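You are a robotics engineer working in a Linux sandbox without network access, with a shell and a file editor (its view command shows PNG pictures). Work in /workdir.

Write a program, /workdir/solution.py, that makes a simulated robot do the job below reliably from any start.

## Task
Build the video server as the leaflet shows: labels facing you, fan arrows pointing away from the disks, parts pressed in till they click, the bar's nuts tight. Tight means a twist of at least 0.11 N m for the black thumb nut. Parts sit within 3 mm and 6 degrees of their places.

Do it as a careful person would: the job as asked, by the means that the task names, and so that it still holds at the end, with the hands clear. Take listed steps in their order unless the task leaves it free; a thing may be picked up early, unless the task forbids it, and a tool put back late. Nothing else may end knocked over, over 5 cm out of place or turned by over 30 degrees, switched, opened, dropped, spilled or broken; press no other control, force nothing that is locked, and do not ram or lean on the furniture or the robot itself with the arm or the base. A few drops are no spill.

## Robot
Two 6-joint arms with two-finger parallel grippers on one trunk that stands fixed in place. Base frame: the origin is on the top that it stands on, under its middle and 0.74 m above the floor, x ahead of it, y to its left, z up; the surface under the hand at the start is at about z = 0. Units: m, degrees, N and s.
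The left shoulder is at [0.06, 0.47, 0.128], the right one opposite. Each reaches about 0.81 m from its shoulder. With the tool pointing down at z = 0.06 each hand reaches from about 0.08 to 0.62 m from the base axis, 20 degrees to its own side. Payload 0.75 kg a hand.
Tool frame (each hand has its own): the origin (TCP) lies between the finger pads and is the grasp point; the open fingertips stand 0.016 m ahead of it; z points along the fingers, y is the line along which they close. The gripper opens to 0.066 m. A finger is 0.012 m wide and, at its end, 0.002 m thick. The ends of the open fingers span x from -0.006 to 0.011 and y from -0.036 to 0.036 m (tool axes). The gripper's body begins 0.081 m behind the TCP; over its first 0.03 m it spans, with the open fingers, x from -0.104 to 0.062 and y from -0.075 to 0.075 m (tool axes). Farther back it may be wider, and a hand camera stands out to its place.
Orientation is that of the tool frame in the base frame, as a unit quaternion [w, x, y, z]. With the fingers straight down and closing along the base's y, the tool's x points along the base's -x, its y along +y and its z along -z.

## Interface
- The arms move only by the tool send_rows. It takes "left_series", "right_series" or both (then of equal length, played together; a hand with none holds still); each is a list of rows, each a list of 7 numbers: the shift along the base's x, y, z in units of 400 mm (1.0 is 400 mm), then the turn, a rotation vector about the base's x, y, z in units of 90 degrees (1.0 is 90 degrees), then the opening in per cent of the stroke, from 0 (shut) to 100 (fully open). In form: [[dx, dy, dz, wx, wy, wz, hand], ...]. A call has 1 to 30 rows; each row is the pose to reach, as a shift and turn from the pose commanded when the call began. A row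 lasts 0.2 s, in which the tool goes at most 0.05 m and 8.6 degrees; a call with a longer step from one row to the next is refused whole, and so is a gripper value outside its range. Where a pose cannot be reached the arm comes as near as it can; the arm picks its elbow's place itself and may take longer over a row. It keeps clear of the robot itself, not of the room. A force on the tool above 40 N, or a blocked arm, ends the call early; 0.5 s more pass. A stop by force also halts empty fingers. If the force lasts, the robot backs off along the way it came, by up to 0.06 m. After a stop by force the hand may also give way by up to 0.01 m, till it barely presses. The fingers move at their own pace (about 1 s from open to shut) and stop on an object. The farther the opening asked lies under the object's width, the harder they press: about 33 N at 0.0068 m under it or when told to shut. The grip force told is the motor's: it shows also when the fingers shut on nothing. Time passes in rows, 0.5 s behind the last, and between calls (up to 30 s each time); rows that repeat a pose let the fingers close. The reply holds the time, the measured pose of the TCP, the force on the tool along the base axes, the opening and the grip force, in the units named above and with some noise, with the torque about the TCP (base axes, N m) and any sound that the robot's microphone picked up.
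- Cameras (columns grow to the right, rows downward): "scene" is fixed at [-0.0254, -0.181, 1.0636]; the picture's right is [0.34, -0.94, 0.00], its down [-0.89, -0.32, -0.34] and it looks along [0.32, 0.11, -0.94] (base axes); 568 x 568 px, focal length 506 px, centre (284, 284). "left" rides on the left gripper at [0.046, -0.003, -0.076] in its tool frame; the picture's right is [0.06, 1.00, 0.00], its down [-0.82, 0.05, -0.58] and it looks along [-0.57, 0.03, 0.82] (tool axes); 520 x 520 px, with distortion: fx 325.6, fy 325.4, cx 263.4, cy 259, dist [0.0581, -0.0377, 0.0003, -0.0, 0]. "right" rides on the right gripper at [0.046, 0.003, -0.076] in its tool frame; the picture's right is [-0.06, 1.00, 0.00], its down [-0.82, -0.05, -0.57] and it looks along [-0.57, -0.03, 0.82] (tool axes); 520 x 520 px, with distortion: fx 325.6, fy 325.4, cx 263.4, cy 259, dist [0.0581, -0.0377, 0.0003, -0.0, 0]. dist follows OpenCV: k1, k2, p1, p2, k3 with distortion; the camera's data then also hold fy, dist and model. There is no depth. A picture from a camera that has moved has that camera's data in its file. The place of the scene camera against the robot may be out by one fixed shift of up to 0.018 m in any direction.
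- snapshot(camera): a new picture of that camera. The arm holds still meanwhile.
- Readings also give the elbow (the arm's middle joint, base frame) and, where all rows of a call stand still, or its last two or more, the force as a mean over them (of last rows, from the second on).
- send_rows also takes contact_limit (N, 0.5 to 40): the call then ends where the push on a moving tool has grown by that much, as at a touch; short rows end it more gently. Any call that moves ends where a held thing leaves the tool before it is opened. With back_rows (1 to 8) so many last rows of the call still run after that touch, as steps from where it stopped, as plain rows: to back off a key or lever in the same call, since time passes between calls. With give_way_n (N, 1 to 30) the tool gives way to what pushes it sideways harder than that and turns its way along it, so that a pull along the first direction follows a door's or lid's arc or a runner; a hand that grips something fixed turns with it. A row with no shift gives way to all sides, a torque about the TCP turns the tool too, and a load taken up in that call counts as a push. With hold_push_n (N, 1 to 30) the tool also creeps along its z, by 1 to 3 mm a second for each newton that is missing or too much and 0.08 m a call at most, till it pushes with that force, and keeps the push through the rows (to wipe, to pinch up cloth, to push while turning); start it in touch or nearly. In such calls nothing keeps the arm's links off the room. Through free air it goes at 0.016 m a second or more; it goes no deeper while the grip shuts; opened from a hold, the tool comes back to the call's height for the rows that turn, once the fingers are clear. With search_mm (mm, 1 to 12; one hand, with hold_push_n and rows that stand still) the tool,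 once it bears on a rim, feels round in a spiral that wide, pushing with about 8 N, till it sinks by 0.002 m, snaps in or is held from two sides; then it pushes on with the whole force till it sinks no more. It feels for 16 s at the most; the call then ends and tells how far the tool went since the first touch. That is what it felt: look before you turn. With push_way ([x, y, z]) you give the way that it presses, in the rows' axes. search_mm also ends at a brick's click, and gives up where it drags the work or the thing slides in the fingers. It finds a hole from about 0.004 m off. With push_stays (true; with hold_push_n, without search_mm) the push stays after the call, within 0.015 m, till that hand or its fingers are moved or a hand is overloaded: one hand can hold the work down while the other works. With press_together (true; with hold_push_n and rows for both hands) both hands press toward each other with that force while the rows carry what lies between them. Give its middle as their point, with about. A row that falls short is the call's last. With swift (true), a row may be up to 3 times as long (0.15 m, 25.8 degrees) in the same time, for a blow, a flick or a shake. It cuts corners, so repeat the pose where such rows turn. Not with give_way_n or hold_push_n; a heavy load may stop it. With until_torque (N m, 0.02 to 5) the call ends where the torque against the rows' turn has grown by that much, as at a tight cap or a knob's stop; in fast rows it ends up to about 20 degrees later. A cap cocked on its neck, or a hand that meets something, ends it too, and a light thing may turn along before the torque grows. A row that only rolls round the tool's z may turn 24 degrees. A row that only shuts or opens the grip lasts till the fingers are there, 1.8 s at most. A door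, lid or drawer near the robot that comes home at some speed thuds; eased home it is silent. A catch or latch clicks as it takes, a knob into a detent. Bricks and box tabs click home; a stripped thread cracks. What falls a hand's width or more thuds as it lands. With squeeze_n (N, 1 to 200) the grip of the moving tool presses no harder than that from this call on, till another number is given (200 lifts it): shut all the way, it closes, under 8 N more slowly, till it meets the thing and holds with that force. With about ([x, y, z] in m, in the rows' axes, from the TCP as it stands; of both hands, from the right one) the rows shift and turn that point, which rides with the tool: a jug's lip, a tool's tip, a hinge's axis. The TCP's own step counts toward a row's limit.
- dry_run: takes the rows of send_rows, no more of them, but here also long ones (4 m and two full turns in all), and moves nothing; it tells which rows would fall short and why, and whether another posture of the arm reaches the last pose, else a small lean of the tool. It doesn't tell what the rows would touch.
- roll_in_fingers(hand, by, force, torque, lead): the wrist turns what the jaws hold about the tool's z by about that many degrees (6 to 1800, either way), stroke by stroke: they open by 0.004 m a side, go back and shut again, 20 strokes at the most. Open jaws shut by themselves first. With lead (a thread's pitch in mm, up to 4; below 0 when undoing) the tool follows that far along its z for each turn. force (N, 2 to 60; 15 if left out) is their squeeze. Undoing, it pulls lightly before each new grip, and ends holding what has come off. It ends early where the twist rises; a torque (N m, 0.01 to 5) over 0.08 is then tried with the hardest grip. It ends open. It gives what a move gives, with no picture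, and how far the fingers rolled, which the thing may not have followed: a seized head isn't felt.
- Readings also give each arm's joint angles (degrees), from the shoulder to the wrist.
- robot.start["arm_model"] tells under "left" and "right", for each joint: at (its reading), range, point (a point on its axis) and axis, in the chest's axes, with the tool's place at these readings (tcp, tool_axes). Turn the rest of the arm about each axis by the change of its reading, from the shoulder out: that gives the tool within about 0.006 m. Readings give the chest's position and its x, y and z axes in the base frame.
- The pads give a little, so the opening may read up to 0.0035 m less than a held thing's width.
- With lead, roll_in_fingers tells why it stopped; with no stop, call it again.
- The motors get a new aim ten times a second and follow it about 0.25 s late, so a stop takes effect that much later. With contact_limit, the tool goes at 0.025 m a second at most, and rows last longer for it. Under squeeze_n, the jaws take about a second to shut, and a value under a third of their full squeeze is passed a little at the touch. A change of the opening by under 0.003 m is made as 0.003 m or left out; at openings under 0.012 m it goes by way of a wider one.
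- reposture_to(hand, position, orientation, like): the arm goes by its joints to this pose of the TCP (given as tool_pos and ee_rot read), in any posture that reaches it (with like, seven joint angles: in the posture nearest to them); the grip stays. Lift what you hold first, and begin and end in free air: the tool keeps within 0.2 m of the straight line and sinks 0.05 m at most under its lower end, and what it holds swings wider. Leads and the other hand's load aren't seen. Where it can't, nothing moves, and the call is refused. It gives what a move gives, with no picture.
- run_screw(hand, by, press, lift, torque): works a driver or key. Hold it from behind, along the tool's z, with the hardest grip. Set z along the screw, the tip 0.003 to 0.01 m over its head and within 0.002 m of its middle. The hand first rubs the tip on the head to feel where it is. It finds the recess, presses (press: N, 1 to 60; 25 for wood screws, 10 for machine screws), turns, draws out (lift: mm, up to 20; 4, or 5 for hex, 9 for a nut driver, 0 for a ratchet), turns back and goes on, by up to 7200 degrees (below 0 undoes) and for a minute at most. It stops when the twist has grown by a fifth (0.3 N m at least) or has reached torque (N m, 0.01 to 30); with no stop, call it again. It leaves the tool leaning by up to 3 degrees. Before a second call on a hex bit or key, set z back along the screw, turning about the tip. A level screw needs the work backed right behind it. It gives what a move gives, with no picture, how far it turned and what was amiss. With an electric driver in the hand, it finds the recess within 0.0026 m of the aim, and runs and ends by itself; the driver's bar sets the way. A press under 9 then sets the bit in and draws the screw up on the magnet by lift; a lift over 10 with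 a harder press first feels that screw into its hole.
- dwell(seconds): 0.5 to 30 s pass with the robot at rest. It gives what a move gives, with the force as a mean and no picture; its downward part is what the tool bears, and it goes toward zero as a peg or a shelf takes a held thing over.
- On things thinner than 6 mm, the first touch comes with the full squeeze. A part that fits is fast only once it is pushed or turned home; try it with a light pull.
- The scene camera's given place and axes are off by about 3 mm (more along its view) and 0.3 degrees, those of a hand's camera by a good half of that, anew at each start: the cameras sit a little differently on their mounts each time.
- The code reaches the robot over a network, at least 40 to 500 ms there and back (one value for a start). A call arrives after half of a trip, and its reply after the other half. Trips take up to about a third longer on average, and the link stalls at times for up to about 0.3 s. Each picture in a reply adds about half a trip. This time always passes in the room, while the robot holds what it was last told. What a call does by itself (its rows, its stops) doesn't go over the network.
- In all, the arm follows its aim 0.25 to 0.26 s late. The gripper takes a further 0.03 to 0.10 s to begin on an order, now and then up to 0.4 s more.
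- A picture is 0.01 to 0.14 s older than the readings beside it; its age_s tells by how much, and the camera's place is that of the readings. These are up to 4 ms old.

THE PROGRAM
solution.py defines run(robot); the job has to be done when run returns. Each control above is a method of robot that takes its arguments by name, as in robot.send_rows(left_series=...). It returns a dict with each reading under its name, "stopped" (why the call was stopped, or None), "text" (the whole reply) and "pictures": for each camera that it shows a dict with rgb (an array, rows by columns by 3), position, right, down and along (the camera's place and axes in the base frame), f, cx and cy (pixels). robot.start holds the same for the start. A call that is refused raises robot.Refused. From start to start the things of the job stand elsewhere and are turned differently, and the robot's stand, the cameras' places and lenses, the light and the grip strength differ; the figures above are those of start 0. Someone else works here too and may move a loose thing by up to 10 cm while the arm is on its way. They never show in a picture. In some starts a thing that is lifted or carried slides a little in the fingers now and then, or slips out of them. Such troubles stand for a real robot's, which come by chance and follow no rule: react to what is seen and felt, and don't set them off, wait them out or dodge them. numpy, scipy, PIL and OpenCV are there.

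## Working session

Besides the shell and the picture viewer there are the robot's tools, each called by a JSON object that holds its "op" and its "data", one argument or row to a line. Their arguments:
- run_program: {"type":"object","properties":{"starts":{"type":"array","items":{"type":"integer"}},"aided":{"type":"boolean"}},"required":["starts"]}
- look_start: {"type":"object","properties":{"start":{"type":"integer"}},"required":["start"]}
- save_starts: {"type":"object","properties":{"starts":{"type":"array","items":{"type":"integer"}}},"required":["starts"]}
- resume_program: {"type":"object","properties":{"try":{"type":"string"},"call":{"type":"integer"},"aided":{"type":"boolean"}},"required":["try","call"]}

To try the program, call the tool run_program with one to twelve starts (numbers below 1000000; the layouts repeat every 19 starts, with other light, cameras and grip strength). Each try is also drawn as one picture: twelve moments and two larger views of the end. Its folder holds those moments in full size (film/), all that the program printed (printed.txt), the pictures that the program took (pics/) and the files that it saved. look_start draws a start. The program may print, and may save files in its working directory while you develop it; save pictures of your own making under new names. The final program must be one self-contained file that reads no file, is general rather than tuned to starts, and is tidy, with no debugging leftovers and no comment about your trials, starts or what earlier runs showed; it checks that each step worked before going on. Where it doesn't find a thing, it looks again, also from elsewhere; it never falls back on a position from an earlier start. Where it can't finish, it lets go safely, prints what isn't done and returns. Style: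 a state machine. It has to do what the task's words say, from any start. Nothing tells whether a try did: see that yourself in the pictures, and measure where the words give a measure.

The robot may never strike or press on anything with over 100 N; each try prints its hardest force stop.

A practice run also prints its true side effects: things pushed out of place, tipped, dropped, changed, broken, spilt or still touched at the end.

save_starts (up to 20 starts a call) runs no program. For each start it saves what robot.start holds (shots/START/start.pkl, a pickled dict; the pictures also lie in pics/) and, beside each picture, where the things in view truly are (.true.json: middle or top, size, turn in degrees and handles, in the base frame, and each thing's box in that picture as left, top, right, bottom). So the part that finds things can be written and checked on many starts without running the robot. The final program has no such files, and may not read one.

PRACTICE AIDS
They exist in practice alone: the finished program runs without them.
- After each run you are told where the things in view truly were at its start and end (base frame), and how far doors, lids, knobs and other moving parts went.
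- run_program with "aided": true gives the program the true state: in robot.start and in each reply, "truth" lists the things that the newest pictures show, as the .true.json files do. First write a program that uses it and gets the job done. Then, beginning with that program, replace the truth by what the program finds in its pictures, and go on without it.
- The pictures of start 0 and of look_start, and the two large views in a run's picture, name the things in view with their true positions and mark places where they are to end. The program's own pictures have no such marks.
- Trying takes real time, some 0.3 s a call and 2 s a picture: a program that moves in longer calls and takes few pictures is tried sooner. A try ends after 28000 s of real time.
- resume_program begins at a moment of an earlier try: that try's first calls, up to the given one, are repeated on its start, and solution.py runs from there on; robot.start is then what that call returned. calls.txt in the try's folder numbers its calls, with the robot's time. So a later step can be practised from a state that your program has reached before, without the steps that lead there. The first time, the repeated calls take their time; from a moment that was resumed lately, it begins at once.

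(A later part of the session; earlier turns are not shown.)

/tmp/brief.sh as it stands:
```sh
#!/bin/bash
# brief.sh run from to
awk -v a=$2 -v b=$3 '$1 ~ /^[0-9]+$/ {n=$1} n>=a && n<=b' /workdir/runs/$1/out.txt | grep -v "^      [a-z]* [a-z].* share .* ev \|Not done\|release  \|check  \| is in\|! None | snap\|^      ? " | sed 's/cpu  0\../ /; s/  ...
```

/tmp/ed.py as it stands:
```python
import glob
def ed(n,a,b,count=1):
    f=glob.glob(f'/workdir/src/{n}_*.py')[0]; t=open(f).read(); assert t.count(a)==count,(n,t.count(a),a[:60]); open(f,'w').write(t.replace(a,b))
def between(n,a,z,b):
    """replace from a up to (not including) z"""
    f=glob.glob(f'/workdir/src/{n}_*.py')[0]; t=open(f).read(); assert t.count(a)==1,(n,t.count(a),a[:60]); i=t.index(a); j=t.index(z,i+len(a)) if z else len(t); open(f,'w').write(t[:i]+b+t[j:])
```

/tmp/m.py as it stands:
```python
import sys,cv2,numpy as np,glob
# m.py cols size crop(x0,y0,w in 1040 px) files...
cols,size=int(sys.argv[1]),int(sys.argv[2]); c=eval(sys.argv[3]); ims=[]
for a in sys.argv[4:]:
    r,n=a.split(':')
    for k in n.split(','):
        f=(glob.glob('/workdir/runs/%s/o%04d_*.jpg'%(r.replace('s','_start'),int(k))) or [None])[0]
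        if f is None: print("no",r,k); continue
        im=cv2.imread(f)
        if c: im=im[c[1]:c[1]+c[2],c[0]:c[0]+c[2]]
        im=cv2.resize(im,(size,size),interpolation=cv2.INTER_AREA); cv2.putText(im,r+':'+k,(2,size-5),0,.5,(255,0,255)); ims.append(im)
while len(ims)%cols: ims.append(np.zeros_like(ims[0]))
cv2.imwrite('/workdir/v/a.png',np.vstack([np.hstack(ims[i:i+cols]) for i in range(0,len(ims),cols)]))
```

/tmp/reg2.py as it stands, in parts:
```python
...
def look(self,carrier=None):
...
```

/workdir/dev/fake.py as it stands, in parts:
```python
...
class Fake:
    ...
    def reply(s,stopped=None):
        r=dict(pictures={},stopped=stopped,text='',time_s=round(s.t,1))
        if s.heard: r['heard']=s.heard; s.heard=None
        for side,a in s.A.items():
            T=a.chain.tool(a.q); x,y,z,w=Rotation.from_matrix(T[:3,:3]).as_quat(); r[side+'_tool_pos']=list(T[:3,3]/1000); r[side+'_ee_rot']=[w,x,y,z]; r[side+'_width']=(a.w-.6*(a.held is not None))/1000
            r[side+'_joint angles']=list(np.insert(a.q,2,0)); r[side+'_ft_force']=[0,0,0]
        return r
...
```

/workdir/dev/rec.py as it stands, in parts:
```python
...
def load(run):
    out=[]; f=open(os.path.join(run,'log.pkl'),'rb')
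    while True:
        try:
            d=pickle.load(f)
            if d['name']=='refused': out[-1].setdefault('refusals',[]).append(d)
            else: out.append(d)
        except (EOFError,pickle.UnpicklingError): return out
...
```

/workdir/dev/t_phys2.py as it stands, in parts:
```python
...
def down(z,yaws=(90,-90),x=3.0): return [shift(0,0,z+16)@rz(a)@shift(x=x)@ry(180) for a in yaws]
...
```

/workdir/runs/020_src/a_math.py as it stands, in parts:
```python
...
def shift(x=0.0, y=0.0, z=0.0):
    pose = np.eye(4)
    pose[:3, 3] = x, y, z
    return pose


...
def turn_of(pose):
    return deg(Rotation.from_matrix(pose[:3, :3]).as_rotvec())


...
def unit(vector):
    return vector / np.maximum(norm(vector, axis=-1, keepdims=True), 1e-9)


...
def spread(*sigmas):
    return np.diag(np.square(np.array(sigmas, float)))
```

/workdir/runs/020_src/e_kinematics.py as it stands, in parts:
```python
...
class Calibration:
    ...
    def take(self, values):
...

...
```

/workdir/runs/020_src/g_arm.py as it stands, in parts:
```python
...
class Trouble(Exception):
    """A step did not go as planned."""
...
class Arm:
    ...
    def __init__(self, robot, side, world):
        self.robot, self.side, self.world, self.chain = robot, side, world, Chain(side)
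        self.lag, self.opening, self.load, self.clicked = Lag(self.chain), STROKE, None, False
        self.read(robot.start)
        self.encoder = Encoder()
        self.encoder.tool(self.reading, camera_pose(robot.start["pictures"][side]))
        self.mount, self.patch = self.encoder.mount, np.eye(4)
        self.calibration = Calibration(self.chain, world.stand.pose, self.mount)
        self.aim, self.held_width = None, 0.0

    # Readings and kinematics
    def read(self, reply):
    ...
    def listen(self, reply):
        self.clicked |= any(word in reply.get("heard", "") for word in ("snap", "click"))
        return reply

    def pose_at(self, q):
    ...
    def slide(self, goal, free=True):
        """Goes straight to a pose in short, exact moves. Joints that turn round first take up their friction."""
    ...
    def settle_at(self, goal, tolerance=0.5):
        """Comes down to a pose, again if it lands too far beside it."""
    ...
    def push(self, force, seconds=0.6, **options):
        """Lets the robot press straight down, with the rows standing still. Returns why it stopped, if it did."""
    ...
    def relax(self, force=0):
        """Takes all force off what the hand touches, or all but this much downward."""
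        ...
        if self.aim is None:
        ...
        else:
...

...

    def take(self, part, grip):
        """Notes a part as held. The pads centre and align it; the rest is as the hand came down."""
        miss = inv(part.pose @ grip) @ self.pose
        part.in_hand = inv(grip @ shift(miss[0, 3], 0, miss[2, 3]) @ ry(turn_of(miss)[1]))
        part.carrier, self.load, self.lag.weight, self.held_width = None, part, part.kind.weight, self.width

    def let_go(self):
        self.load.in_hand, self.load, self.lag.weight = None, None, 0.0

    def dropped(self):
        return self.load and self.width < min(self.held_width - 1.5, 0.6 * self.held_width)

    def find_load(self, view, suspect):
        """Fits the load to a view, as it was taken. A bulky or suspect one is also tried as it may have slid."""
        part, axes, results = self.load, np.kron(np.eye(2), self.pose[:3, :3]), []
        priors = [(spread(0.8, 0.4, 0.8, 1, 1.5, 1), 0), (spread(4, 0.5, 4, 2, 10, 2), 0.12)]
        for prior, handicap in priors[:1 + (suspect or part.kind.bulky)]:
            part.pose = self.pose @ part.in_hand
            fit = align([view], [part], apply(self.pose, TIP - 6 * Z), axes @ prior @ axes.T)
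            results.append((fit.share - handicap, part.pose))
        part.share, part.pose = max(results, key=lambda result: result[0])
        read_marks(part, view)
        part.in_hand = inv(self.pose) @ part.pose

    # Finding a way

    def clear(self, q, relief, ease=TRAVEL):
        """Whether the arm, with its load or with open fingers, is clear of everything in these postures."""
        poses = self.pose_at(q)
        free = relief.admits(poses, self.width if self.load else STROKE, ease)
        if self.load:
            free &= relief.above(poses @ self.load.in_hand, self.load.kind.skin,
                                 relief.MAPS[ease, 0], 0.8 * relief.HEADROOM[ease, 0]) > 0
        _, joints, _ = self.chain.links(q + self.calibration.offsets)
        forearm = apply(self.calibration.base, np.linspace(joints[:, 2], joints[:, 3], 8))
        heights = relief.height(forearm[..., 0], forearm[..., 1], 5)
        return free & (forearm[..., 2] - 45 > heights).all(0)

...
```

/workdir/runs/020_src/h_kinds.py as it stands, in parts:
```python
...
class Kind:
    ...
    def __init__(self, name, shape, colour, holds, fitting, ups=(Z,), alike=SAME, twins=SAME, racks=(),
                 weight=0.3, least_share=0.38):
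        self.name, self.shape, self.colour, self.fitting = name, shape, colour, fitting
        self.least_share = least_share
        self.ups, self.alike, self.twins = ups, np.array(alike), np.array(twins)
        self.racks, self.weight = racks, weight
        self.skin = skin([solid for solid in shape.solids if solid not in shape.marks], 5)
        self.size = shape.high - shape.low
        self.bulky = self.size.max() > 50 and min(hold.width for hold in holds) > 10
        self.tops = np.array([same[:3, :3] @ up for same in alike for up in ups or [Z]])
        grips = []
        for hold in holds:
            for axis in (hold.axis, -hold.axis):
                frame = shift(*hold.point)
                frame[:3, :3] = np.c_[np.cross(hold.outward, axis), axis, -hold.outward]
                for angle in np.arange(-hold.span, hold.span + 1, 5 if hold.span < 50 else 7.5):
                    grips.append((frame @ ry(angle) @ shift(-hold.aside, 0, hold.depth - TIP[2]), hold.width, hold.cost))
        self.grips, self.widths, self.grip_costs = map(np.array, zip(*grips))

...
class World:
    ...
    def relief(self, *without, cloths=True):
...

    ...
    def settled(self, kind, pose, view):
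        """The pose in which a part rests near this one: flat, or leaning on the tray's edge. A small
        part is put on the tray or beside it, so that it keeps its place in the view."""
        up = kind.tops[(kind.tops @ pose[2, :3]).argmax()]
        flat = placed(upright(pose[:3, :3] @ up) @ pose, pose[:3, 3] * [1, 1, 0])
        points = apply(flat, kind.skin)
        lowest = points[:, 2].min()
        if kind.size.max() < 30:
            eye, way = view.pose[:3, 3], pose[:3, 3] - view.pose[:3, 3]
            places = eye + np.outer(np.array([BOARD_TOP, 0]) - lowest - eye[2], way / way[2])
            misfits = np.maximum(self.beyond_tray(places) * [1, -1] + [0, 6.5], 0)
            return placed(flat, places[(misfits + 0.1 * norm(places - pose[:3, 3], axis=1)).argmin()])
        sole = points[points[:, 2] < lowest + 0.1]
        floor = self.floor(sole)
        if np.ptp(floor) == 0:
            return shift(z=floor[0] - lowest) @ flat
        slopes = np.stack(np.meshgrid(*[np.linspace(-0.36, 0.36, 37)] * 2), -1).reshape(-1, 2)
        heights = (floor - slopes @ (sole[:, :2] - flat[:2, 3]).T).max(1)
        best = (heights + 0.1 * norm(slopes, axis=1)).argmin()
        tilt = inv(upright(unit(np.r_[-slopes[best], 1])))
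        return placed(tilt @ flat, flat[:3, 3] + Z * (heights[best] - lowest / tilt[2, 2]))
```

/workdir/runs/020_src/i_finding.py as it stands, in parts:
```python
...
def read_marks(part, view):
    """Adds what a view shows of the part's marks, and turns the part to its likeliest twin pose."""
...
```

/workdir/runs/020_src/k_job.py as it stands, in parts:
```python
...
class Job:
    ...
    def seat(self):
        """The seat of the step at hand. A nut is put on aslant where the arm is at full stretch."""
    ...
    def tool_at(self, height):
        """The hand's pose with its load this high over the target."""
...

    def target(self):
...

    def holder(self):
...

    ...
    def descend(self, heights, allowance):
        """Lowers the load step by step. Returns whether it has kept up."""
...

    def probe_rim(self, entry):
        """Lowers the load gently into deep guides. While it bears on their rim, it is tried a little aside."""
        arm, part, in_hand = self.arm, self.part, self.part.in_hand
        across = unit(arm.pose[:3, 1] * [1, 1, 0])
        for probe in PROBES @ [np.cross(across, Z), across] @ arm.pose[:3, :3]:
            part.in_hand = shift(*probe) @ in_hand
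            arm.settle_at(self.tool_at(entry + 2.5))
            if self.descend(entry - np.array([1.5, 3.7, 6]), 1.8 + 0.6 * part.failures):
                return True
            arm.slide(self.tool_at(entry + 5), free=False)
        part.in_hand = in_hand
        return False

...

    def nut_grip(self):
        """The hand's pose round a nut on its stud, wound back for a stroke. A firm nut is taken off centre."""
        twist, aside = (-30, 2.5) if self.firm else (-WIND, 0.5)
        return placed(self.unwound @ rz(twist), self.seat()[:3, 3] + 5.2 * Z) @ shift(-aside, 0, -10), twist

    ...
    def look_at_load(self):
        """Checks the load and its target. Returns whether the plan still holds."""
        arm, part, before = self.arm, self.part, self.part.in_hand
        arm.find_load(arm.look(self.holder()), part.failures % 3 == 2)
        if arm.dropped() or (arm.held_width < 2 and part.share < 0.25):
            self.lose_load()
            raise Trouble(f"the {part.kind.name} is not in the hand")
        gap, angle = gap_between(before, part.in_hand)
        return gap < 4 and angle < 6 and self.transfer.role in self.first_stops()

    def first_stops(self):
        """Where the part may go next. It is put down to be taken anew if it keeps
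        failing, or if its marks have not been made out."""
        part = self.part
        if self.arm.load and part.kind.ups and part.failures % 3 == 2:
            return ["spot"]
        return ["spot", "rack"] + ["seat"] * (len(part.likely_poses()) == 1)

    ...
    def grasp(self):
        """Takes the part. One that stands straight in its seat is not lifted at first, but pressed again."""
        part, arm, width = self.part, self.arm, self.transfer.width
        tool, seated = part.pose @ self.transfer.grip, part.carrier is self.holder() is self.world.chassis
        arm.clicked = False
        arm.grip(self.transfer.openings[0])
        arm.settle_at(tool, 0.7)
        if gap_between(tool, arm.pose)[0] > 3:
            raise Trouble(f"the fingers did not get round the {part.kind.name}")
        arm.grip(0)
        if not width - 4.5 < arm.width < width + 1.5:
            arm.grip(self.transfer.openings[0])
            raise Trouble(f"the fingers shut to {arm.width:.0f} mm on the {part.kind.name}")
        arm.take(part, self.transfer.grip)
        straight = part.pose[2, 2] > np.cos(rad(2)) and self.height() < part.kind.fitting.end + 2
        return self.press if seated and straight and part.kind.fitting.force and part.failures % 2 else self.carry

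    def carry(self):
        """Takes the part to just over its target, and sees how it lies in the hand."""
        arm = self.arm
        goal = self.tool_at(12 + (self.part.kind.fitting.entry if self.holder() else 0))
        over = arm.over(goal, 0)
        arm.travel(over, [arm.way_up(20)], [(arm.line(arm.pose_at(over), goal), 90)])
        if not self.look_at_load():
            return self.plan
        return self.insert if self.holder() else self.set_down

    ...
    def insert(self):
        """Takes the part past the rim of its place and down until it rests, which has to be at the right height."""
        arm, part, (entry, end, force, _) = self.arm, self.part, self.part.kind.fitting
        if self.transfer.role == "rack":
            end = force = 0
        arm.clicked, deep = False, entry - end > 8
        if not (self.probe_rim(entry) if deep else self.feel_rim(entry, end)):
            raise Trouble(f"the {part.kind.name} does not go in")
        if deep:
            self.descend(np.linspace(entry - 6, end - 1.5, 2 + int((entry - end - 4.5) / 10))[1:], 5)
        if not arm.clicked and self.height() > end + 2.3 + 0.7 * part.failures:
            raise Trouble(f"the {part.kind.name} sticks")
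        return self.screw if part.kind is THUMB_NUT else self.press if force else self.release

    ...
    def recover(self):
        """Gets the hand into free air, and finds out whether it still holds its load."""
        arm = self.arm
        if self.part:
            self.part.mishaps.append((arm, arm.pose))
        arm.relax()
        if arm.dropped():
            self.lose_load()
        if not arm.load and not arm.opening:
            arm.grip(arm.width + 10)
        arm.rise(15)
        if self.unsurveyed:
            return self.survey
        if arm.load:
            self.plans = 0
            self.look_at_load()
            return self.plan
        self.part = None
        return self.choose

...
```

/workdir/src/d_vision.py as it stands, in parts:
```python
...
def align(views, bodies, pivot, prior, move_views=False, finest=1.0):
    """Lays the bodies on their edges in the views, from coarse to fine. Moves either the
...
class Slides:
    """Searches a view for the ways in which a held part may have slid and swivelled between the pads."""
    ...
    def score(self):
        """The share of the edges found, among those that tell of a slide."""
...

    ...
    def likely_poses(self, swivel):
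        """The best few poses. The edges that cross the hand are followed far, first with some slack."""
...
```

```bash
cd /workdir; python - <<'E'
exec(open('/tmp/ed.py').read())
between('g','    def take(self, part, grip):','    # Finding a way','''    def take(self, part, grip):
        """Notes a part as held. The pads centre and align it; the rest is as the hand came down."""
        miss = inv(part.pose @ grip) @ self.pose
        part.in_hand = inv(grip @ shift(miss[0, 3], 0, miss[2, 3]) @ ry(turn_of(miss)[1]))
        part.carrier, self.load, self.lag.weight, self.held_width = None, part, part.kind.weight, self.width
        self.slipped, self.misses = False, 0

    def let_go(self):
        self.load.in_hand, self.load, self.lag.weight = None, None, 0.0

    def dropped(self):
        return self.load and (self.slipped or self.width < min(self.held_width - 1.5, 0.6 * self.held_width))

    def find_load(self, view):
        """Fits the load to a view, as it was taken and as it may have slid. A small one lies in the
        fingers' shadow, so a slide is believed only if it is plain to see."""
        part, pad, axes = self.load, self.pose @ shift(*TIP - 6 * Z), np.kron(np.eye(2), self.pose[:3, :3])
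        slides = Slides(view, part, pad)

        def fitted(pose, handicap):
            part.pose = pose
            fit = align([view], [part], pad[:3, 3], axes @ spread(0.8, 0.4, 0.8, 1, 1.5, 1) @ axes.T)
            return slides.score() - handicap, fit.share, part.pose

        taken = fitted(self.pose @ part.in_hand, -0.3 * part.kind.small)
        guesses = [(pose, handicap) for swivel, handicap in ((0.5, 0.08), (12, 0.16))
                   for pose in slides.likely_poses(swivel)]
        _, part.share, part.pose = max([taken, *(fitted(*guess) for guess in guesses)], key=lambda result: result[0])
        if len(part.likely_poses()) > 1:
            read_marks(part, view)
        part.in_hand = inv(self.pose) @ part.pose

''')
ed('g','''        self.aim, self.held_width = None, 0.0
''','''        self.aim, self.held_width, self.misses = None, 0.0, 0
''')
ed('g','''        self.lag, self.opening, self.load, self.clicked = Lag(self.chain), STROKE, None, False
''','''        self.lag, self.opening, self.load = Lag(self.chain), STROKE, None
        self.clicked = self.slipped = False
''')
ed('g','''        self.clicked |= any(word in reply.get("heard", "") for word in ("snap", "click"))
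''','''        self.clicked |= any(word in reply.get("heard", "") for word in ("snap", "click"))
        self.slipped |= "left the tool" in (reply.get("stopped") or "")
''')
ed('g','0.8 * relief.HEADROOM[ease, 0]','1.6 * relief.HEADROOM[ease, 0]')
ed('h','''        self.bulky = self.size.max() > 50 and min(hold.width for hold in holds) > 10
''','''        self.small = self.size.max() < 30
''')
ed('h','''        if kind.size.max() < 30:
''','''        if kind.small:
''')
between('k','    def probe_rim(self, entry):','    def nut_grip(self):','''    def probe_rim(self, entry, end):
        """Lowers the load gently into deep guides. While it bears on their rim, it is tried a little aside."""
        arm, part, in_hand = self.arm, self.part, self.part.in_hand
        across = unit(arm.pose[:3, 1] * [1, 1, 0])
        for probe in PROBES[:None if part.failures else 7] @ [np.cross(across, Z), across] @ arm.pose[:3, :3]:
            part.in_hand = shift(*probe) @ in_hand
            arm.settle_at(self.tool_at(entry + 2.5))
            if self.descend(entry - np.array([1.5, 3.7, 6]), 1.8 + 0.6 * min(part.failures, 3)):
                self.descend(np.linspace(entry - 6, end - 1.5, 2 + int((entry - end - 4.5) / 10))[1:], 5)
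                if arm.clicked or self.height() < end + 5:
                    return True
            arm.slide(self.tool_at(entry + 5), free=False)
        part.in_hand = in_hand
        return False

    def feel_rim(self, entry, end):
        """Sets the load in a shallow seat. Unless it is clearly in, the robot feels for the way."""
        arm = self.arm
        arm.settle_at(self.tool_at(entry + 2.5))
        if self.descend([end - 2], 3.2) or arm.clicked:
            return True
        found = "sank" in arm.push(8, search_mm=4) or arm.clicked or self.height() < (entry + end) / 2
        if found or self.caught():
            self.part.in_hand = inv(arm.pose) @ shift(z=self.height()) @ self.target()
            return True
        return False

    def caught(self):
        """Whether the load stays down under a light pull, as a nut does that has met its thread."""
        height = self.height()
        self.arm.relax()
        self.arm.slide(shift(z=6) @ self.arm.pose, free=False)
        return self.part.kind is THUMB_NUT and self.height() < height + 3

''')
ed('k','''        arm.find_load(arm.look(self.holder()), part.failures % 3 == 2)
''','''        arm.find_load(arm.look(self.holder()))
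''')
ed('k','''        if self.arm.load and part.kind.ups and part.failures % 3 == 2:
''','''        if self.arm.load and part.kind.ups and self.arm.misses > 1:
''')
ed('k','goal = self.tool_at(12 + (','goal = self.tool_at(15 + (')
between('k','''        arm.clicked, deep = False, entry - end > 8''','''        return self.screw if part.kind is THUMB_NUT''','''        arm.clicked = False
        if not (self.probe_rim if entry - end > 8 else self.feel_rim)(entry, end):
            raise Trouble(f"the {part.kind.name} does not go in")
''')
ed('k','''            self.part.mishaps.append((arm, arm.pose))
''','''            self.part.mishaps.append((arm, arm.pose))
            arm.misses += 1
''')
E
grep -n "bulky" src/*.py; /tmp/brief.sh 020_start70 704 760 170 | head -30; /tmp/brief.sh 020_start70 1131 1177 170 | grep -v "^ down"
```

```text
 709 810.8 r examine case fan [ 97.9 -356.5 19.8] up [ 0.01 -1. 0. ] share 0.84 ev [137. 91. 116. 58. -1. -57. 0. -27.]
 709 810.8 r plan case fan right w60 ->seat [-42. -6. 46.] cost 11.3 tilt 45/45 q [[27, 43, 74, -5, 107, 0], [63, 20, 109, 58, 21, -78]]
 711 817.6 r approach case fan [ 98.7 -356.9 20.3] up [ 0. -1. 0.01] share 0.58 ev [154. 107. 133. 75. -1. -57. 0. -27.]
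 718 824.8 r grasp width 58.8 miss [ 0.8 -0.1 -1. 0. -0.1 -0. ]
 721 832.9 r carry share 0.54 in hand [ 1.3 -0.4 -1.5 -1.5 -0.3 -0.9] ev [159. 112. 138. 80. -1. -57. 0. -27.]
 down 725 off [0. 0.] from [-0.3 0.3 -0. ] to [13.6 11.4 9.1] lag [1.3 3.4] xy [0.2 0.6] NO
 down 731 off [0. 1.1] from [ 0.1 0.1 -0.2] to [13.6 11.4 9.1] lag [1.9] xy [ 0.5 -0.2] NO
 down 739 off [-0. -1.1] from [-0.2 -0.1 -0.7] to [13.6 11.4 9.1] lag [2.1] xy [-0.6 0.7] NO
 down 753 off [-1.1 0. ] from [0.6 0.7 1.8] to [13.6 11.4 9.1] lag [1.5 3.3] xy [0.9 0.3] NO
 down 759 off [ 1.1 -0. ] from [0.4 0.1 0.2] to [13.6 11.4 9.1] lag [1.4 3.2] xy [-0.4 0.5] NO
 down 773 off [-1.1 1.1] from [ 0.1 -0.4 -0.4] to [13.6 11.4 9.1] lag [1.4 2.1] xy [ 0.2 -0.1] NO
 down 787 off [1.1 1.1] from [-0.4 0.1 0.9] to [13.6 11.4 9.1] lag [2.1] xy [ 0. -0.3] NO
 down 795 off [-1.1 -1.1] from [-0.5 -0.4 -0. ] to [13.6 11.4 9.1] lag [2.1] xy [0.3 0.7] NO
 down 800 off [ 1.1 -1.1] from [-0.1 0.1 -0.1] to [13.6 11.4 9.1] lag [1.8] xy [-0.7 0.6] NO
 down 805 off [0.1 2.2] from [-0.4 0.1 0.3] to [13.6 11.4 9.1] lag [3.8] xy [-0.2 0.5] NO
 down 815 off [-0.1 -2.2] from [ 0. -0.7 -0.6] to [13.6 11.4 9.1] lag [3.3] xy [ 0.5 -0.4] NO
 down 832 off [-1. 2.2] from [ 0.2 -0.7 -0.4] to [13.6 11.4 9.1] lag [2.5] xy [ 0.5 -0.8] NO
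 down 842 off [1.2 2.2] from [ 0.1 -0.4 -0.5] to [13.6 11.4 9.1] lag [1.8 4.1] xy [-0.1 -0.5] NO
 down 853 off [-1.2 -2.2] from [ 0.1 -0. -0.3] to [13.6 11.4 9.1] lag [3.4] xy [0.4 0.3] NO
 down 870 off [ 1. -2.2] from [-0.4 -0.7 -0.4] to [13.6 11.4 9.1] lag [3.] xy [-0.4 0.5] NO
 down 883 off [0.1 3.3] from [ 0.3 -0.6 -0.4] to [13.6 11.4 9.1] lag [3.5] xy [ 0.5 -0.8] NO
 down 898 off [-0.1 -3.3] from [-0.4 0.3 0.1] to [13.6 11.4 9.1] lag [3.2] xy [-0.4 0.8] NO
 down 909 off [0.2 4.4] from [-0.2 0.4 0.2] to [13.6 11.4 9.1] lag [3.7] xy [-0.4 1.3] NO
 down 915 off [-0.2 -4.4] from [ 0.1 -0.3 -0.6] to [13.6 11.4 9.1] lag [3.3] xy [ 1.2 -0.4] NO
1131 1191.1 r insert height 19.9 miss [-1. -4. 0. -0. 0. 0.3] c False F [-0.2, 0.1, -8.2]
Trouble in insert: the case fan does not go in
1134 1193.4 r recover 
1134 1193.4 r plan case fan right w60 ->spot [-180. 160. 30.] cost 10.3 tilt 45/47 q [[64, 15, 108, 44, 22, -62], [91, 42, 73, -36, 23, 44]]
1134 1193.4 r carry share 0.55 in hand [ 0. 0. 0. -0. -0. 0.] ev [181. 135. 161. 102. -1. -57. 0. -27.]
Trouble in carry: there is no clear way
1137 1197.7 r recover 
1137 1197.7 r plan case fan right w60 ->spot [ 80. -280. 38.] cost 9.0 tilt 46/46 q [[64, 13, 107, 41, 23, -58], [15, 20, 111, 44, 71, -128]]
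1139 1203.5 r carry share 0.47 in hand [-0.2 0.2 0.6 -0.2 0.3 -0. ] ev [198. 152. 177. 119. -1. -57. 0. -27.]
1140 1204.9 r set_down height 1.3 miss [-0.4 -0.3 -0. 0.1 0.3 0. ] c False F [1.7, -0.8, 9.8]
1145 1210.5 r examine case fan [ 79.5 -279.7 37.8] up [ 0. -0.01 1. ] share 0.73 ev [240. 166. 192. 134. -5. -57. 0. -27.]
1145 1210.5 r plan case fan right w25 ->seat [-42. -6. 46.] cost 0.4 tilt 5/5 q [[38, 9, 112, -5, 54, 11], [72, 38, 64, -8, 77, 75]]
1147 1214.9 r approach case fan [ 80.4 -280.5 37.4] up [-0.01 -0.01 1. ] share 0.81 ev [270. 166. 192. 134. -16. -57. 0. -27.]
1158 1225.7 r grasp width 23.8 miss [-0.1 0.7 0.3 0.2 -0.2 -0.1]
1160 1231.3 r carry share 0.64 in hand [-0.4 -0.2 0.2 0.1 0. -0.1] ev [292. 166. 192. 134. -27. -57. 0. -27.]
1173 1243.0 r insert height 0.3 miss [ 0.4 -0.2 0. 0.1 -0.1 -0.1] c False F [1.1, 2.6, 4.7]
1174 1245.5 r press height -1.7 miss [ 1.2 -0.4 0. -0. -0.1 -0.3] c True F [4.2, 11.3, 25.3]
```

```bash
cd /workdir; python /tmp/m.py 3 520 None 020s70:721,922,1139; sed -n '/^ 721 /,/^ 917 /p' runs/020_start70/out.txt | grep down | cut -c1-140 | head -24
```

```text
      down  725 off [0. 0.] from [-0.3  0.3 -0. ] to [13.6 11.4  9.1] lag [1.3 3.4] xy [0.2 0.6] NO
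      down  731 off [0.  1.1] from [ 0.1  0.1 -0.2] to [13.6 11.4  9.1] lag [1.9] xy [ 0.5 -0.2] NO
      down  739 off [-0.  -1.1] from [-0.2 -0.1 -0.7] to [13.6 11.4  9.1] lag [2.1] xy [-0.6  0.7] NO
      down  753 off [-1.1  0. ] from [0.6 0.7 1.8] to [13.6 11.4  9.1] lag [1.5 3.3] xy [0.9 0.3] NO
      down  759 off [ 1.1 -0. ] from [0.4 0.1 0.2] to [13.6 11.4  9.1] lag [1.4 3.2] xy [-0.4  0.5] NO
      down  773 off [-1.1  1.1] from [ 0.1 -0.4 -0.4] to [13.6 11.4  9.1] lag [1.4 2.1] xy [ 0.2 -0.1] NO
      down  787 off [1.1 1.1] from [-0.4  0.1  0.9] to [13.6 11.4  9.1] lag [2.1] xy [ 0.  -0.3] NO
      down  795 off [-1.1 -1.1] from [-0.5 -0.4 -0. ] to [13.6 11.4  9.1] lag [2.1] xy [0.3 0.7] NO
      down  800 off [ 1.1 -1.1] from [-0.1  0.1 -0.1] to [13.6 11.4  9.1] lag [1.8] xy [-0.7  0.6] NO
      down  805 off [0.1 2.2] from [-0.4  0.1  0.3] to [13.6 11.4  9.1] lag [3.8] xy [-0.2  0.5] NO
      down  815 off [-0.1 -2.2] from [ 0.  -0.7 -0.6] to [13.6 11.4  9.1] lag [3.3] xy [ 0.5 -0.4] NO
      down  832 off [-1.   2.2] from [ 0.2 -0.7 -0.4] to [13.6 11.4  9.1] lag [2.5] xy [ 0.5 -0.8] NO
      down  842 off [1.2 2.2] from [ 0.1 -0.4 -0.5] to [13.6 11.4  9.1] lag [1.8 4.1] xy [-0.1 -0.5] NO
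      down  853 off [-1.2 -2.2] from [ 0.1 -0.  -0.3] to [13.6 11.4  9.1] lag [3.4] xy [0.4 0.3] NO
      down  870 off [ 1.  -2.2] from [-0.4 -0.7 -0.4] to [13.6 11.4  9.1] lag [3.] xy [-0.4  0.5] NO
      down  883 off [0.1 3.3] from [ 0.3 -0.6 -0.4] to [13.6 11.4  9.1] lag [3.5] xy [ 0.5 -0.8] NO
      down  898 off [-0.1 -3.3] from [-0.4  0.3  0.1] to [13.6 11.4  9.1] lag [3.2] xy [-0.4  0.8] NO
      down  909 off [0.2 4.4] from [-0.2  0.4  0.2] to [13.6 11.4  9.1] lag [3.7] xy [-0.4  1.3] NO
      down  915 off [-0.2 -4.4] from [ 0.1 -0.3 -0.6] to [13.6 11.4  9.1] lag [3.3] xy [ 1.2 -0.4] NO
```

View /workdir/v/a.png

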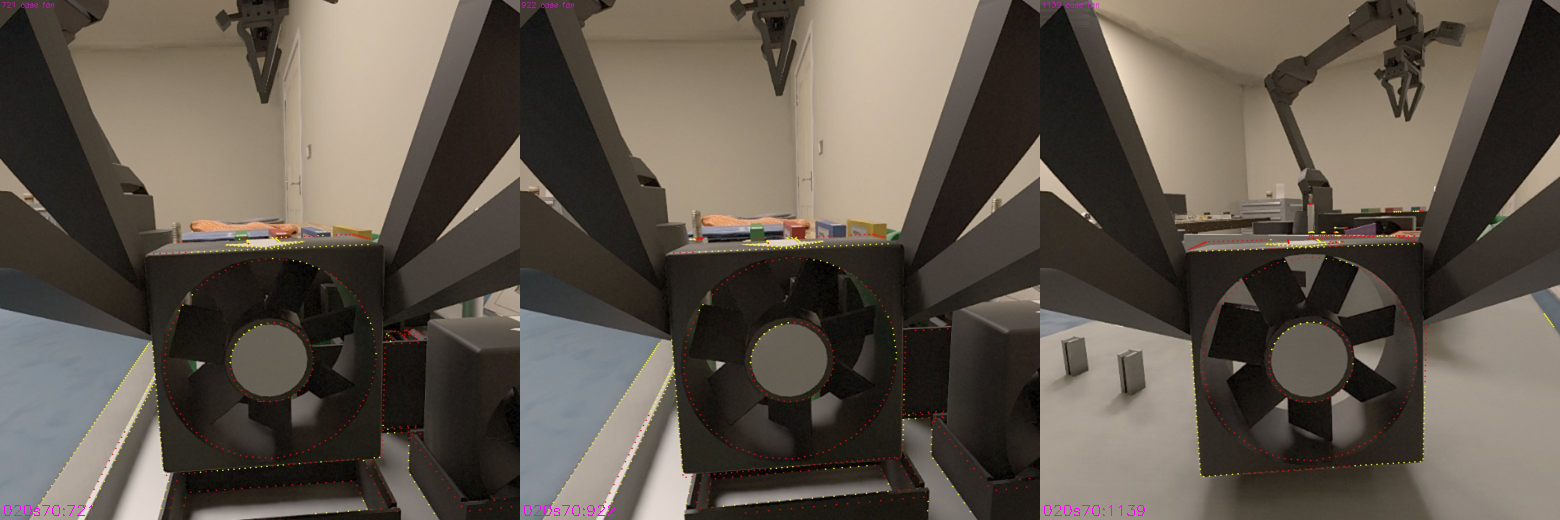

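```bash
cd /workdir; ls; wc -l src/*.py; cat dev/t_bias.py | head -50; cat dev/build.py
```

```text
dev
mont.py
pics
runs
shots
solution.py
src
start0
v
    94 src/a_math.py
    95 src/b_solids.py
   193 src/c_models.py
   307 src/d_vision.py
   119 src/e_kinematics.py
    98 src/f_relief.py
   492 src/g_arm.py
   189 src/h_kinds.py
   356 src/i_finding.py
   140 src/j_planning.py
   406 src/k_job.py
  2489 total
exec(open('/workdir/dev/t_job.py').read())
_rng=np.random.default_rng(6); _ins=Job.insert; _H=[]
def _insert(self):
    a=_rng.uniform(0,2*np.pi); d=_rng.uniform(*BIAS)*np.array([np.cos(a),np.sin(a),0]); R=self.arm.pose[:3,:3]
    self.part.in_hand=shift(*d@R)@self.part.in_hand; _H.clear(); _H.append(self.part.in_hand)
    if BIAS[1]: print('      bias',d[:2].round(1))
    try: return _ins(self)
    finally: _H.clear()
_insert.__name__='insert'; Job.insert=_insert
_de=Job.descend; _sl=Arm.slide; _R=[]
def _slide(self,goal,free=True):
    _sl(self,goal,free); _R.append(step_between(goal,self.pose))
Arm.slide=_slide
def _descend(self,heights,allowance):
    b=_R[-1]; _R.clear(); r=_de(self,heights,allowance)
    print('      down %4d off %s from %s to %s lag %s xy %s %s'%(self.robot.n,(self.tool_at(0)@_H[0]-self.target())[:2,3].round(1),b[:3].round(1),np.round(heights,1),np.array(_R)[:,2].round(1),_R[-1][:2].round(1),'ok' if r else 'NO')); return r
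Job.descend=_descend
BIAS=(0,0)
"""Joins src/*.py into one file."""
import glob,sys
DOC='''"""Builds the video server in the order of its leaflet.

The hand cameras find the kit and its parts by fitting models of them to the edges in
their pictures. The same fits calibrate the arms against the kit as the work goes on.
For each step a planner picks an arm and a grip, if need be with a stop to take the part
anew. The state machine at the end carries the steps out, and checks each of them.
"""

'''
text=DOC+'\n\n\n'.join(open(f).read().strip('\n') for f in sorted(glob.glob('/workdir/src/*.py')))+'\n'
open(sys.argv[1] if len(sys.argv)>1 else '/workdir/dev/final.py','w').write(text)
```

```bash
cd /workdir; cat src/k_job.py
```

```text
# ----------------------------------------------------------------------------
# The job, as a state machine
# ----------------------------------------------------------------------------

SURVEY = {"right": ((130, -120), (130, 30), (-200, -30), (-200, -250), (-60, -290), (-50, -420), (120, -420),
                    (260, -330), (90, -260)),
          "left": ((130, 120), (260, 280), (130, 330), (20, 290), (-110, 330), (-200, 200))}

# Where a part that bears on a rim is tried next: along the pads, in which it may have slid, and across them.
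PROBES = 1.1 * np.array(sorted(((along, across) for along in range(-4, 5) for across in (0, -1, 1)
                                if abs(along) < 3 or not across), key=lambda probe: norm(probe * np.array([1, 1.2]))))


class Job:
    """Each state is a method that returns the next state. Trouble leads to recover."""

    PATIENCE = 9

    def __init__(self, robot):
        self.robot, self.world = robot, World()
        self.arms = [Arm(robot, side, self.world) for side in SURVEY]
        self.finder, self.steps = Finder(self.world), list(STEPS)
        self.arm, self.part, self.transfer, self.place = self.arms[0], None, None, None
        self.unsurveyed, self.survey_views = list(self.arms), []
        self.setbacks, self.plans, self.looks = 0, 0, []
        self.unwound, self.strokes, self.firm = None, 0, 0

    def run(self):
        state = self.survey
        while state:
            try:
                state = state()
            except (Trouble, self.robot.Refused) as trouble:
                print(f"Trouble in {state.__name__}: {trouble}")
                self.setbacks += 1
                state = self.recover if self.setbacks <= self.PATIENCE else self.give_up

    # Helpers

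    def use(self, arm):
        """Makes an arm the working one, with the other out of its way."""
        if arm is not self.arm or not self.survey_views:
            self.arm = self.arms[arm is self.arms[0]]
            self.arm.park()
        self.arm = arm
        return arm

    def nearest_arms(self, point):
        return sorted(self.arms, key=lambda arm: norm(apply(arm.calibration.base, arm.chain.shoulder) - point)
                      - 70 * (arm is self.arm))

    def look_at(self, point, distance, arms=None, carrier=None, **wishes):
        """A picture of a point, by the nearest arm that can take it."""
        for arm in arms or self.nearest_arms(point):
            for farther in (0, 40, 90):
                posture = arm.vantage(np.array(point, float), distance + farther, **wishes)
                if posture is not None:
                    self.use(arm).travel(posture)
                    return arm.look(carrier)

    def seat(self):
        """The seat of the step at hand. A nut is put on aslant where the arm is at full stretch."""
        kind, seat = self.steps[0]
        seat = self.world.chassis.pose @ seat
        if kind is THUMB_NUT:
            arm = self.nearest_arms(seat[:3, 3])[0]
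            way = (seat[:3, 3] - apply(arm.calibration.base, arm.chain.shoulder)) * [1, 1, 0]
            seat = placed(turn(np.interp(norm(way), (520, 560), (0, 10)) * np.cross(unit(way), Z)) @ seat, seat[:3, 3])
        return seat

    def tool_at(self, height):
        """The hand's pose with its load this high over the target."""
        return shift(z=height) @ self.target() @ inv(self.part.in_hand)

    def target(self):
        return self.holder().pose @ self.place if self.holder() else self.place

    def holder(self):
        return {"seat": self.world.chassis, "rack": self.world.tray}.get(self.transfer.role)

    def height(self):
        """How high the load is over the target."""
        return (self.arm.pose @ self.part.in_hand)[2, 3] - self.target()[2, 3]

    def descend(self, heights, allowance):
        """Lowers the load step by step. Returns whether it has kept up."""
        for height in heights:
            self.arm.slide(self.tool_at(height), free=False)
            if self.height() > height + allowance:
                return False
        return True

    def probe_rim(self, entry, end):
        """Lowers the load gently into deep guides. While it bears on their rim, it is tried a little aside."""
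        arm, part, in_hand = self.arm, self.part, self.part.in_hand
        across = unit(arm.pose[:3, 1] * [1, 1, 0])
        for probe in PROBES[:None if part.failures else 7] @ [np.cross(across, Z), across] @ arm.pose[:3, :3]:
            part.in_hand = shift(*probe) @ in_hand
            arm.settle_at(self.tool_at(entry + 2.5))
            if self.descend(entry - np.array([1.5, 3.7, 6]), 1.8 + 0.6 * min(part.failures, 3)):
                self.descend(np.linspace(entry - 6, end - 1.5, 2 + int((entry - end - 4.5) / 10))[1:], 5)
                if arm.clicked or self.height() < end + 5:
                    return True
            arm.slide(self.tool_at(entry + 5), free=False)
        part.in_hand = in_hand
        return False

    def feel_rim(self, entry, end):
        """Sets the load in a shallow seat. Unless it is clearly in, the robot feels for the way."""
        arm = self.arm
        arm.settle_at(self.tool_at(entry + 2.5))
        if self.descend([end - 2], 3.2) or arm.clicked:
            return True
        found = "sank" in arm.push(8, search_mm=4) or arm.clicked or self.height() < (entry + end) / 2
        if found or self.caught():
            self.part.in_hand = inv(arm.pose) @ shift(z=self.height()) @ self.target()
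            return True
        return False

    def caught(self):
        """Whether the load stays down under a light pull, as a nut does that has met its thread."""
        height = self.height()
        self.arm.relax()
        self.arm.slide(shift(z=6) @ self.arm.pose, free=False)
        return self.part.kind is THUMB_NUT and self.height() < height + 3

    def nut_grip(self):
        """The hand's pose round a nut on its stud, wound back for a stroke. A firm nut is taken off centre."""
        twist, aside = (-30, 2.5) if self.firm else (-WIND, 0.5)
        return placed(self.unwound @ rz(twist), self.seat()[:3, 3] + 5.2 * Z) @ shift(-aside, 0, -10), twist

    def lose_load(self):
        self.part.pose = self.arm.pose @ self.part.in_hand
        self.arm.let_go()
        self.finder.forget(self.part)

    def look_at_load(self):
        """Checks the load and its target. Returns whether the plan still holds."""
        arm, part, before = self.arm, self.part, self.part.in_hand
        arm.find_load(arm.look(self.holder()))
        if arm.dropped() or (arm.held_width < 2 and part.share < 0.25):
            self.lose_load()
            raise Trouble(f"the {part.kind.name} is not in the hand")
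        gap, angle = gap_between(before, part.in_hand)
        return gap < 4 and angle < 6 and self.transfer.role in self.first_stops()

    def first_stops(self):
        """Where the part may go next. It is put down to be taken anew if it keeps
        failing, or if its marks have not been made out."""
        part = self.part
        if self.arm.load and part.kind.ups and self.arm.misses > 1:
            return ["spot"]
        return ["spot", "rack"] + ["seat"] * (len(part.likely_poses()) == 1)

    # States that find things

    def survey(self):
        """Each arm finds the kit and looks over its side of the table."""
        while self.unsurveyed:
            arm = self.use(self.unsurveyed[0])
            views = [arm.find_kit(), *(self.look_at((x, y, 10), 290, [arm]) for x, y in SURVEY[arm.side])]
            views = [view for view in views if view]
            arm.find_fingers(views)
            for view in views:
                view.riders = arm.riders()
                arm.register(view)
            self.survey_views += views
            self.unsurveyed.pop(0)
        find_leaflet(self.world, self.survey_views)
        self.world.unsurveyed = []
        self.finder.search(self.survey_views)
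        return self.choose

    def choose(self):
        """Takes up the next step, once everything has been found."""
        if not self.steps:
            return self.finish
        kind, seat = self.steps[0][0], self.seat()
        parts = self.world.loose(kind)
        if self.finder.missing() and self.finder.fruitless < (8 if parts else 84):
            return self.search
        if not parts:
            print(f"The {kind.name} was not found.")
            return self.give_up
        if self.part not in parts:
            self.part = min(parts, key=lambda part: (part.carrier is not self.world.chassis, part.failures,
                                                     norm(part.pose[:3, 3] - seat[:3, 3])))
            self.plans, self.looks = 0, []
        doubtful = len(self.part.likely_poses()) > 1 or (self.part.failures and not self.looks)
        if doubtful and len(self.looks) < 3:
            return self.examine
        return self.return_to_nut if kind is THUMB_NUT and self.part.carrier else self.plan

    def search(self):
        point, distance = self.finder.next_place(self.arms)
        view = self.look_at(point + 10 * Z, distance)
        self.finder.search([view] if view else [])
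        return self.choose

    def examine(self):
        """Looks at the part from close by, from a side on which its marks may be."""
        part = self.part
        faces = np.array([pose[:3, :3] @ mark.outward() for pose in part.likely_poses()
                          for mark in part.shape.marks[:1]]).reshape(-1, 3)
        earlier = np.reshape(self.looks, (-1, 3))
        view = self.look_at(part.pose[:3, 3] + 8 * Z, 170, None, part.carrier, slants=(15, 30, 45, 60), dislike=lambda ways: (
            200 * (ways @ earlier.T > 0.9).sum(1) - 350 * np.clip(-ways @ faces.T - 0.3, 0, 0.4).sum(1)))
        if not view:
            raise Trouble(f"there is no place from which to see the {part.kind.name}")
        self.looks.append(unit(part.pose[:3, 3] - view.pose[:3, 3]))
        self.finder.revisit(view, part)
        return self.choose

    def plan(self):
        self.plans += 1
        if self.plans > 12:
            raise Trouble(f"the {self.part.kind.name} keeps needing a new plan")
        self.transfer = Planner(self.world, self.arms, self.part, self.seat(), self.first_stops()).first_transfer()
        if not self.transfer:
            raise Trouble(f"no grip takes the {self.part.kind.name} to its seat")
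        self.place = inv(self.holder().pose) @ self.transfer.target if self.holder() else self.transfer.target
        self.part.pose = self.transfer.start
        if self.arm.load:
            self.part.in_hand = inv(self.transfer.grip)
        return self.carry if self.arm.load else self.approach

    # States that move a part

    def approach(self):
        """Comes over the part and fits it again, as it may have been moved."""
        part, arm = self.part, self.use(self.transfer.arm)
        before, doubts = part.pose, len(part.likely_poses())
        hover = arm.over(part.pose @ self.transfer.grip, 50)
        if arm.would_see(hover, part.pose[:3, 3]):
            arm.travel(hover)
            view = arm.look(part.carrier)
        else:
            view = self.look_at(part.pose[:3, 3], 150, [arm], part.carrier, near=hover)
        if view:
            self.finder.revisit(view, part)
        gap, angle = gap_between(before, part.pose)
        if part not in self.world.parts or gap > 3 or angle > 6 or len(part.likely_poses()) != doubts:
            return self.choose
        if np.abs(arm.q - hover).max() > 3:
            arm.travel(hover)
        return self.grasp

    def grasp(self):
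        """Takes the part. One that stands straight in its seat is not lifted at first, but pressed again."""
        part, arm, width = self.part, self.arm, self.transfer.width
        tool, seated = part.pose @ self.transfer.grip, part.carrier is self.holder() is self.world.chassis
        arm.clicked = False
        arm.grip(self.transfer.openings[0])
        arm.settle_at(tool, 0.7)
        if gap_between(tool, arm.pose)[0] > 3:
            raise Trouble(f"the fingers did not get round the {part.kind.name}")
        arm.grip(0)
        if not width - 4.5 < arm.width < width + 1.5:
            arm.grip(self.transfer.openings[0])
            raise Trouble(f"the fingers shut to {arm.width:.0f} mm on the {part.kind.name}")
        arm.take(part, self.transfer.grip)
        straight = part.pose[2, 2] > np.cos(rad(2)) and self.height() < part.kind.fitting.end + 2
        return self.press if seated and straight and part.kind.fitting.force and part.failures % 2 else self.carry

    def carry(self):
        """Takes the part to just over its target, and sees how it lies in the hand."""
        arm = self.arm
        goal = self.tool_at(15 + (self.part.kind.fitting.entry if self.holder() else 0))
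        over = arm.over(goal, 0)
        arm.travel(over, [arm.way_up(20)], [(arm.line(arm.pose_at(over), goal), 90)])
        if not self.look_at_load():
            return self.plan
        return self.insert if self.holder() else self.set_down

    def set_down(self):
        self.arm.slide(self.tool_at(-1), free=False)
        return self.release

    def insert(self):
        """Takes the part past the rim of its place and down until it rests, which has to be at the right height."""
        arm, part, (entry, end, force, _) = self.arm, self.part, self.part.kind.fitting
        if self.transfer.role == "rack":
            end = force = 0
        arm.clicked = False
        if not (self.probe_rim if entry - end > 8 else self.feel_rim)(entry, end):
            raise Trouble(f"the {part.kind.name} does not go in")
        return self.screw if part.kind is THUMB_NUT else self.press if force else self.release

    def press(self):
        """Presses on the part, and once more harder if it does not click."""
        arm, force = self.arm, self.part.kind.fitting.force
        if not arm.clicked:
            arm.press(min(force, 26))
        if not arm.clicked:
            arm.push(min(force + 6, 30), 1.0)
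        return self.release

    def screw(self):
        """One stroke on the nut. It is tight once three strokes in a row meet the torque."""
        arm, part, before = self.arm, self.part, self.arm.twist
        if arm.load:
            self.unwound, self.strokes, self.firm = arm.pose @ rz(-before), 0, 0
        met = arm.roll(WIND - before, *((0.2, 8) if self.firm else (0.16, 23.9)))
        self.firm = self.firm + 1 if met and arm.twist - before < 30 else int(met)
        self.strokes += 1
        if arm.load:
            arm.let_go()
            part.pose, part.carrier = self.world.chassis.pose @ self.steps[0][1], self.world.chassis
        if self.firm == 3:
            return self.release
        if self.strokes == 16:
            raise Trouble("the nut does not get tight")
        arm.grip(30)
        arm.slide(shift(z=8) @ arm.pose, free=False)
        arm.roll(self.nut_grip()[1] - arm.twist, 5)
        return self.regrip

    def return_to_nut(self):
        """A nut that is on its stud is never lifted again."""
        arm, self.strokes, self.firm = self.use(self.transfer.arm), 0, 0
        arm.travel(arm.over(self.nut_grip()[0], 20))
        arm.grip(30)
        return self.regrip

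    def regrip(self):
        arm = self.arm
        arm.look(self.world.chassis)
        arm.settle_at(self.nut_grip()[0], 1.0)
        arm.grip(0)
        if not 15 < arm.width < 24:
            raise Trouble("the fingers missed the nut")
        arm.relax(2)
        return self.screw

    def release(self):
        arm, part = self.arm, self.part
        arm.relax()
        arm.grip(self.transfer.openings[1])
        if arm.load:
            arm.let_go()
            part.pose, part.carrier, self.looks = self.target(), self.holder(), []
        arm.rise(40)
        return self.check if self.transfer.role == "seat" else self.choose

    def check(self):
        """A part counts as built in if it has clicked, or else if it is seen in its seat."""
        arm, part, kind = self.arm, self.part, self.part.kind
        arm.grip(STROKE)
        view, seat = arm.look(self.world.chassis), part.pose
        if kind.fitting.force and not arm.clicked:
            raise Trouble(f"the {kind.name} has not clicked")
        if not kind.fitting.force:
            fit = align([view], [part], seat[:3, 3], spread(0.6, 0.6, 2, 2, 2, 1))
            gap, angle = gap_between(seat, part.pose)
            if fit.share < 0.35 or gap > 2.8 or angle > 5:
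                raise Trouble(f"the {kind.name} is not in its seat")
        part.built, self.setbacks = True, 0
        self.steps.pop(0)
        print(f"The {kind.name} is in.")
        return self.choose

    # States that end things

    def recover(self):
        """Gets the hand into free air, and finds out whether it still holds its load."""
        arm = self.arm
        if self.part:
            self.part.mishaps.append((arm, arm.pose))
            arm.misses += 1
        arm.relax()
        if arm.dropped():
            self.lose_load()
        if not arm.load and not arm.opening:
            arm.grip(arm.width + 10)
        arm.rise(15)
        if self.unsurveyed:
            return self.survey
        if arm.load:
            self.plans = 0
            self.look_at_load()
            return self.plan
        self.part = None
        return self.choose

    def give_up(self):
        """Puts down what is held, and says what is left."""
        for kind, _ in self.steps:
            print(f"Not done: the {kind.name}.")
        with contextlib.suppress(Trouble, self.robot.Refused):
            self.arm.relax()
            for _ in range(3 if self.arm.load else 0):
                self.arm.push(3)
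            self.arm.grip(self.arm.width + 10)
            if self.arm.load:
                self.arm.let_go()
            self.arm.rise(40)
            self.finish()

    def finish(self):
        self.arm.park()


def run(robot):
    Job(robot).run()
```

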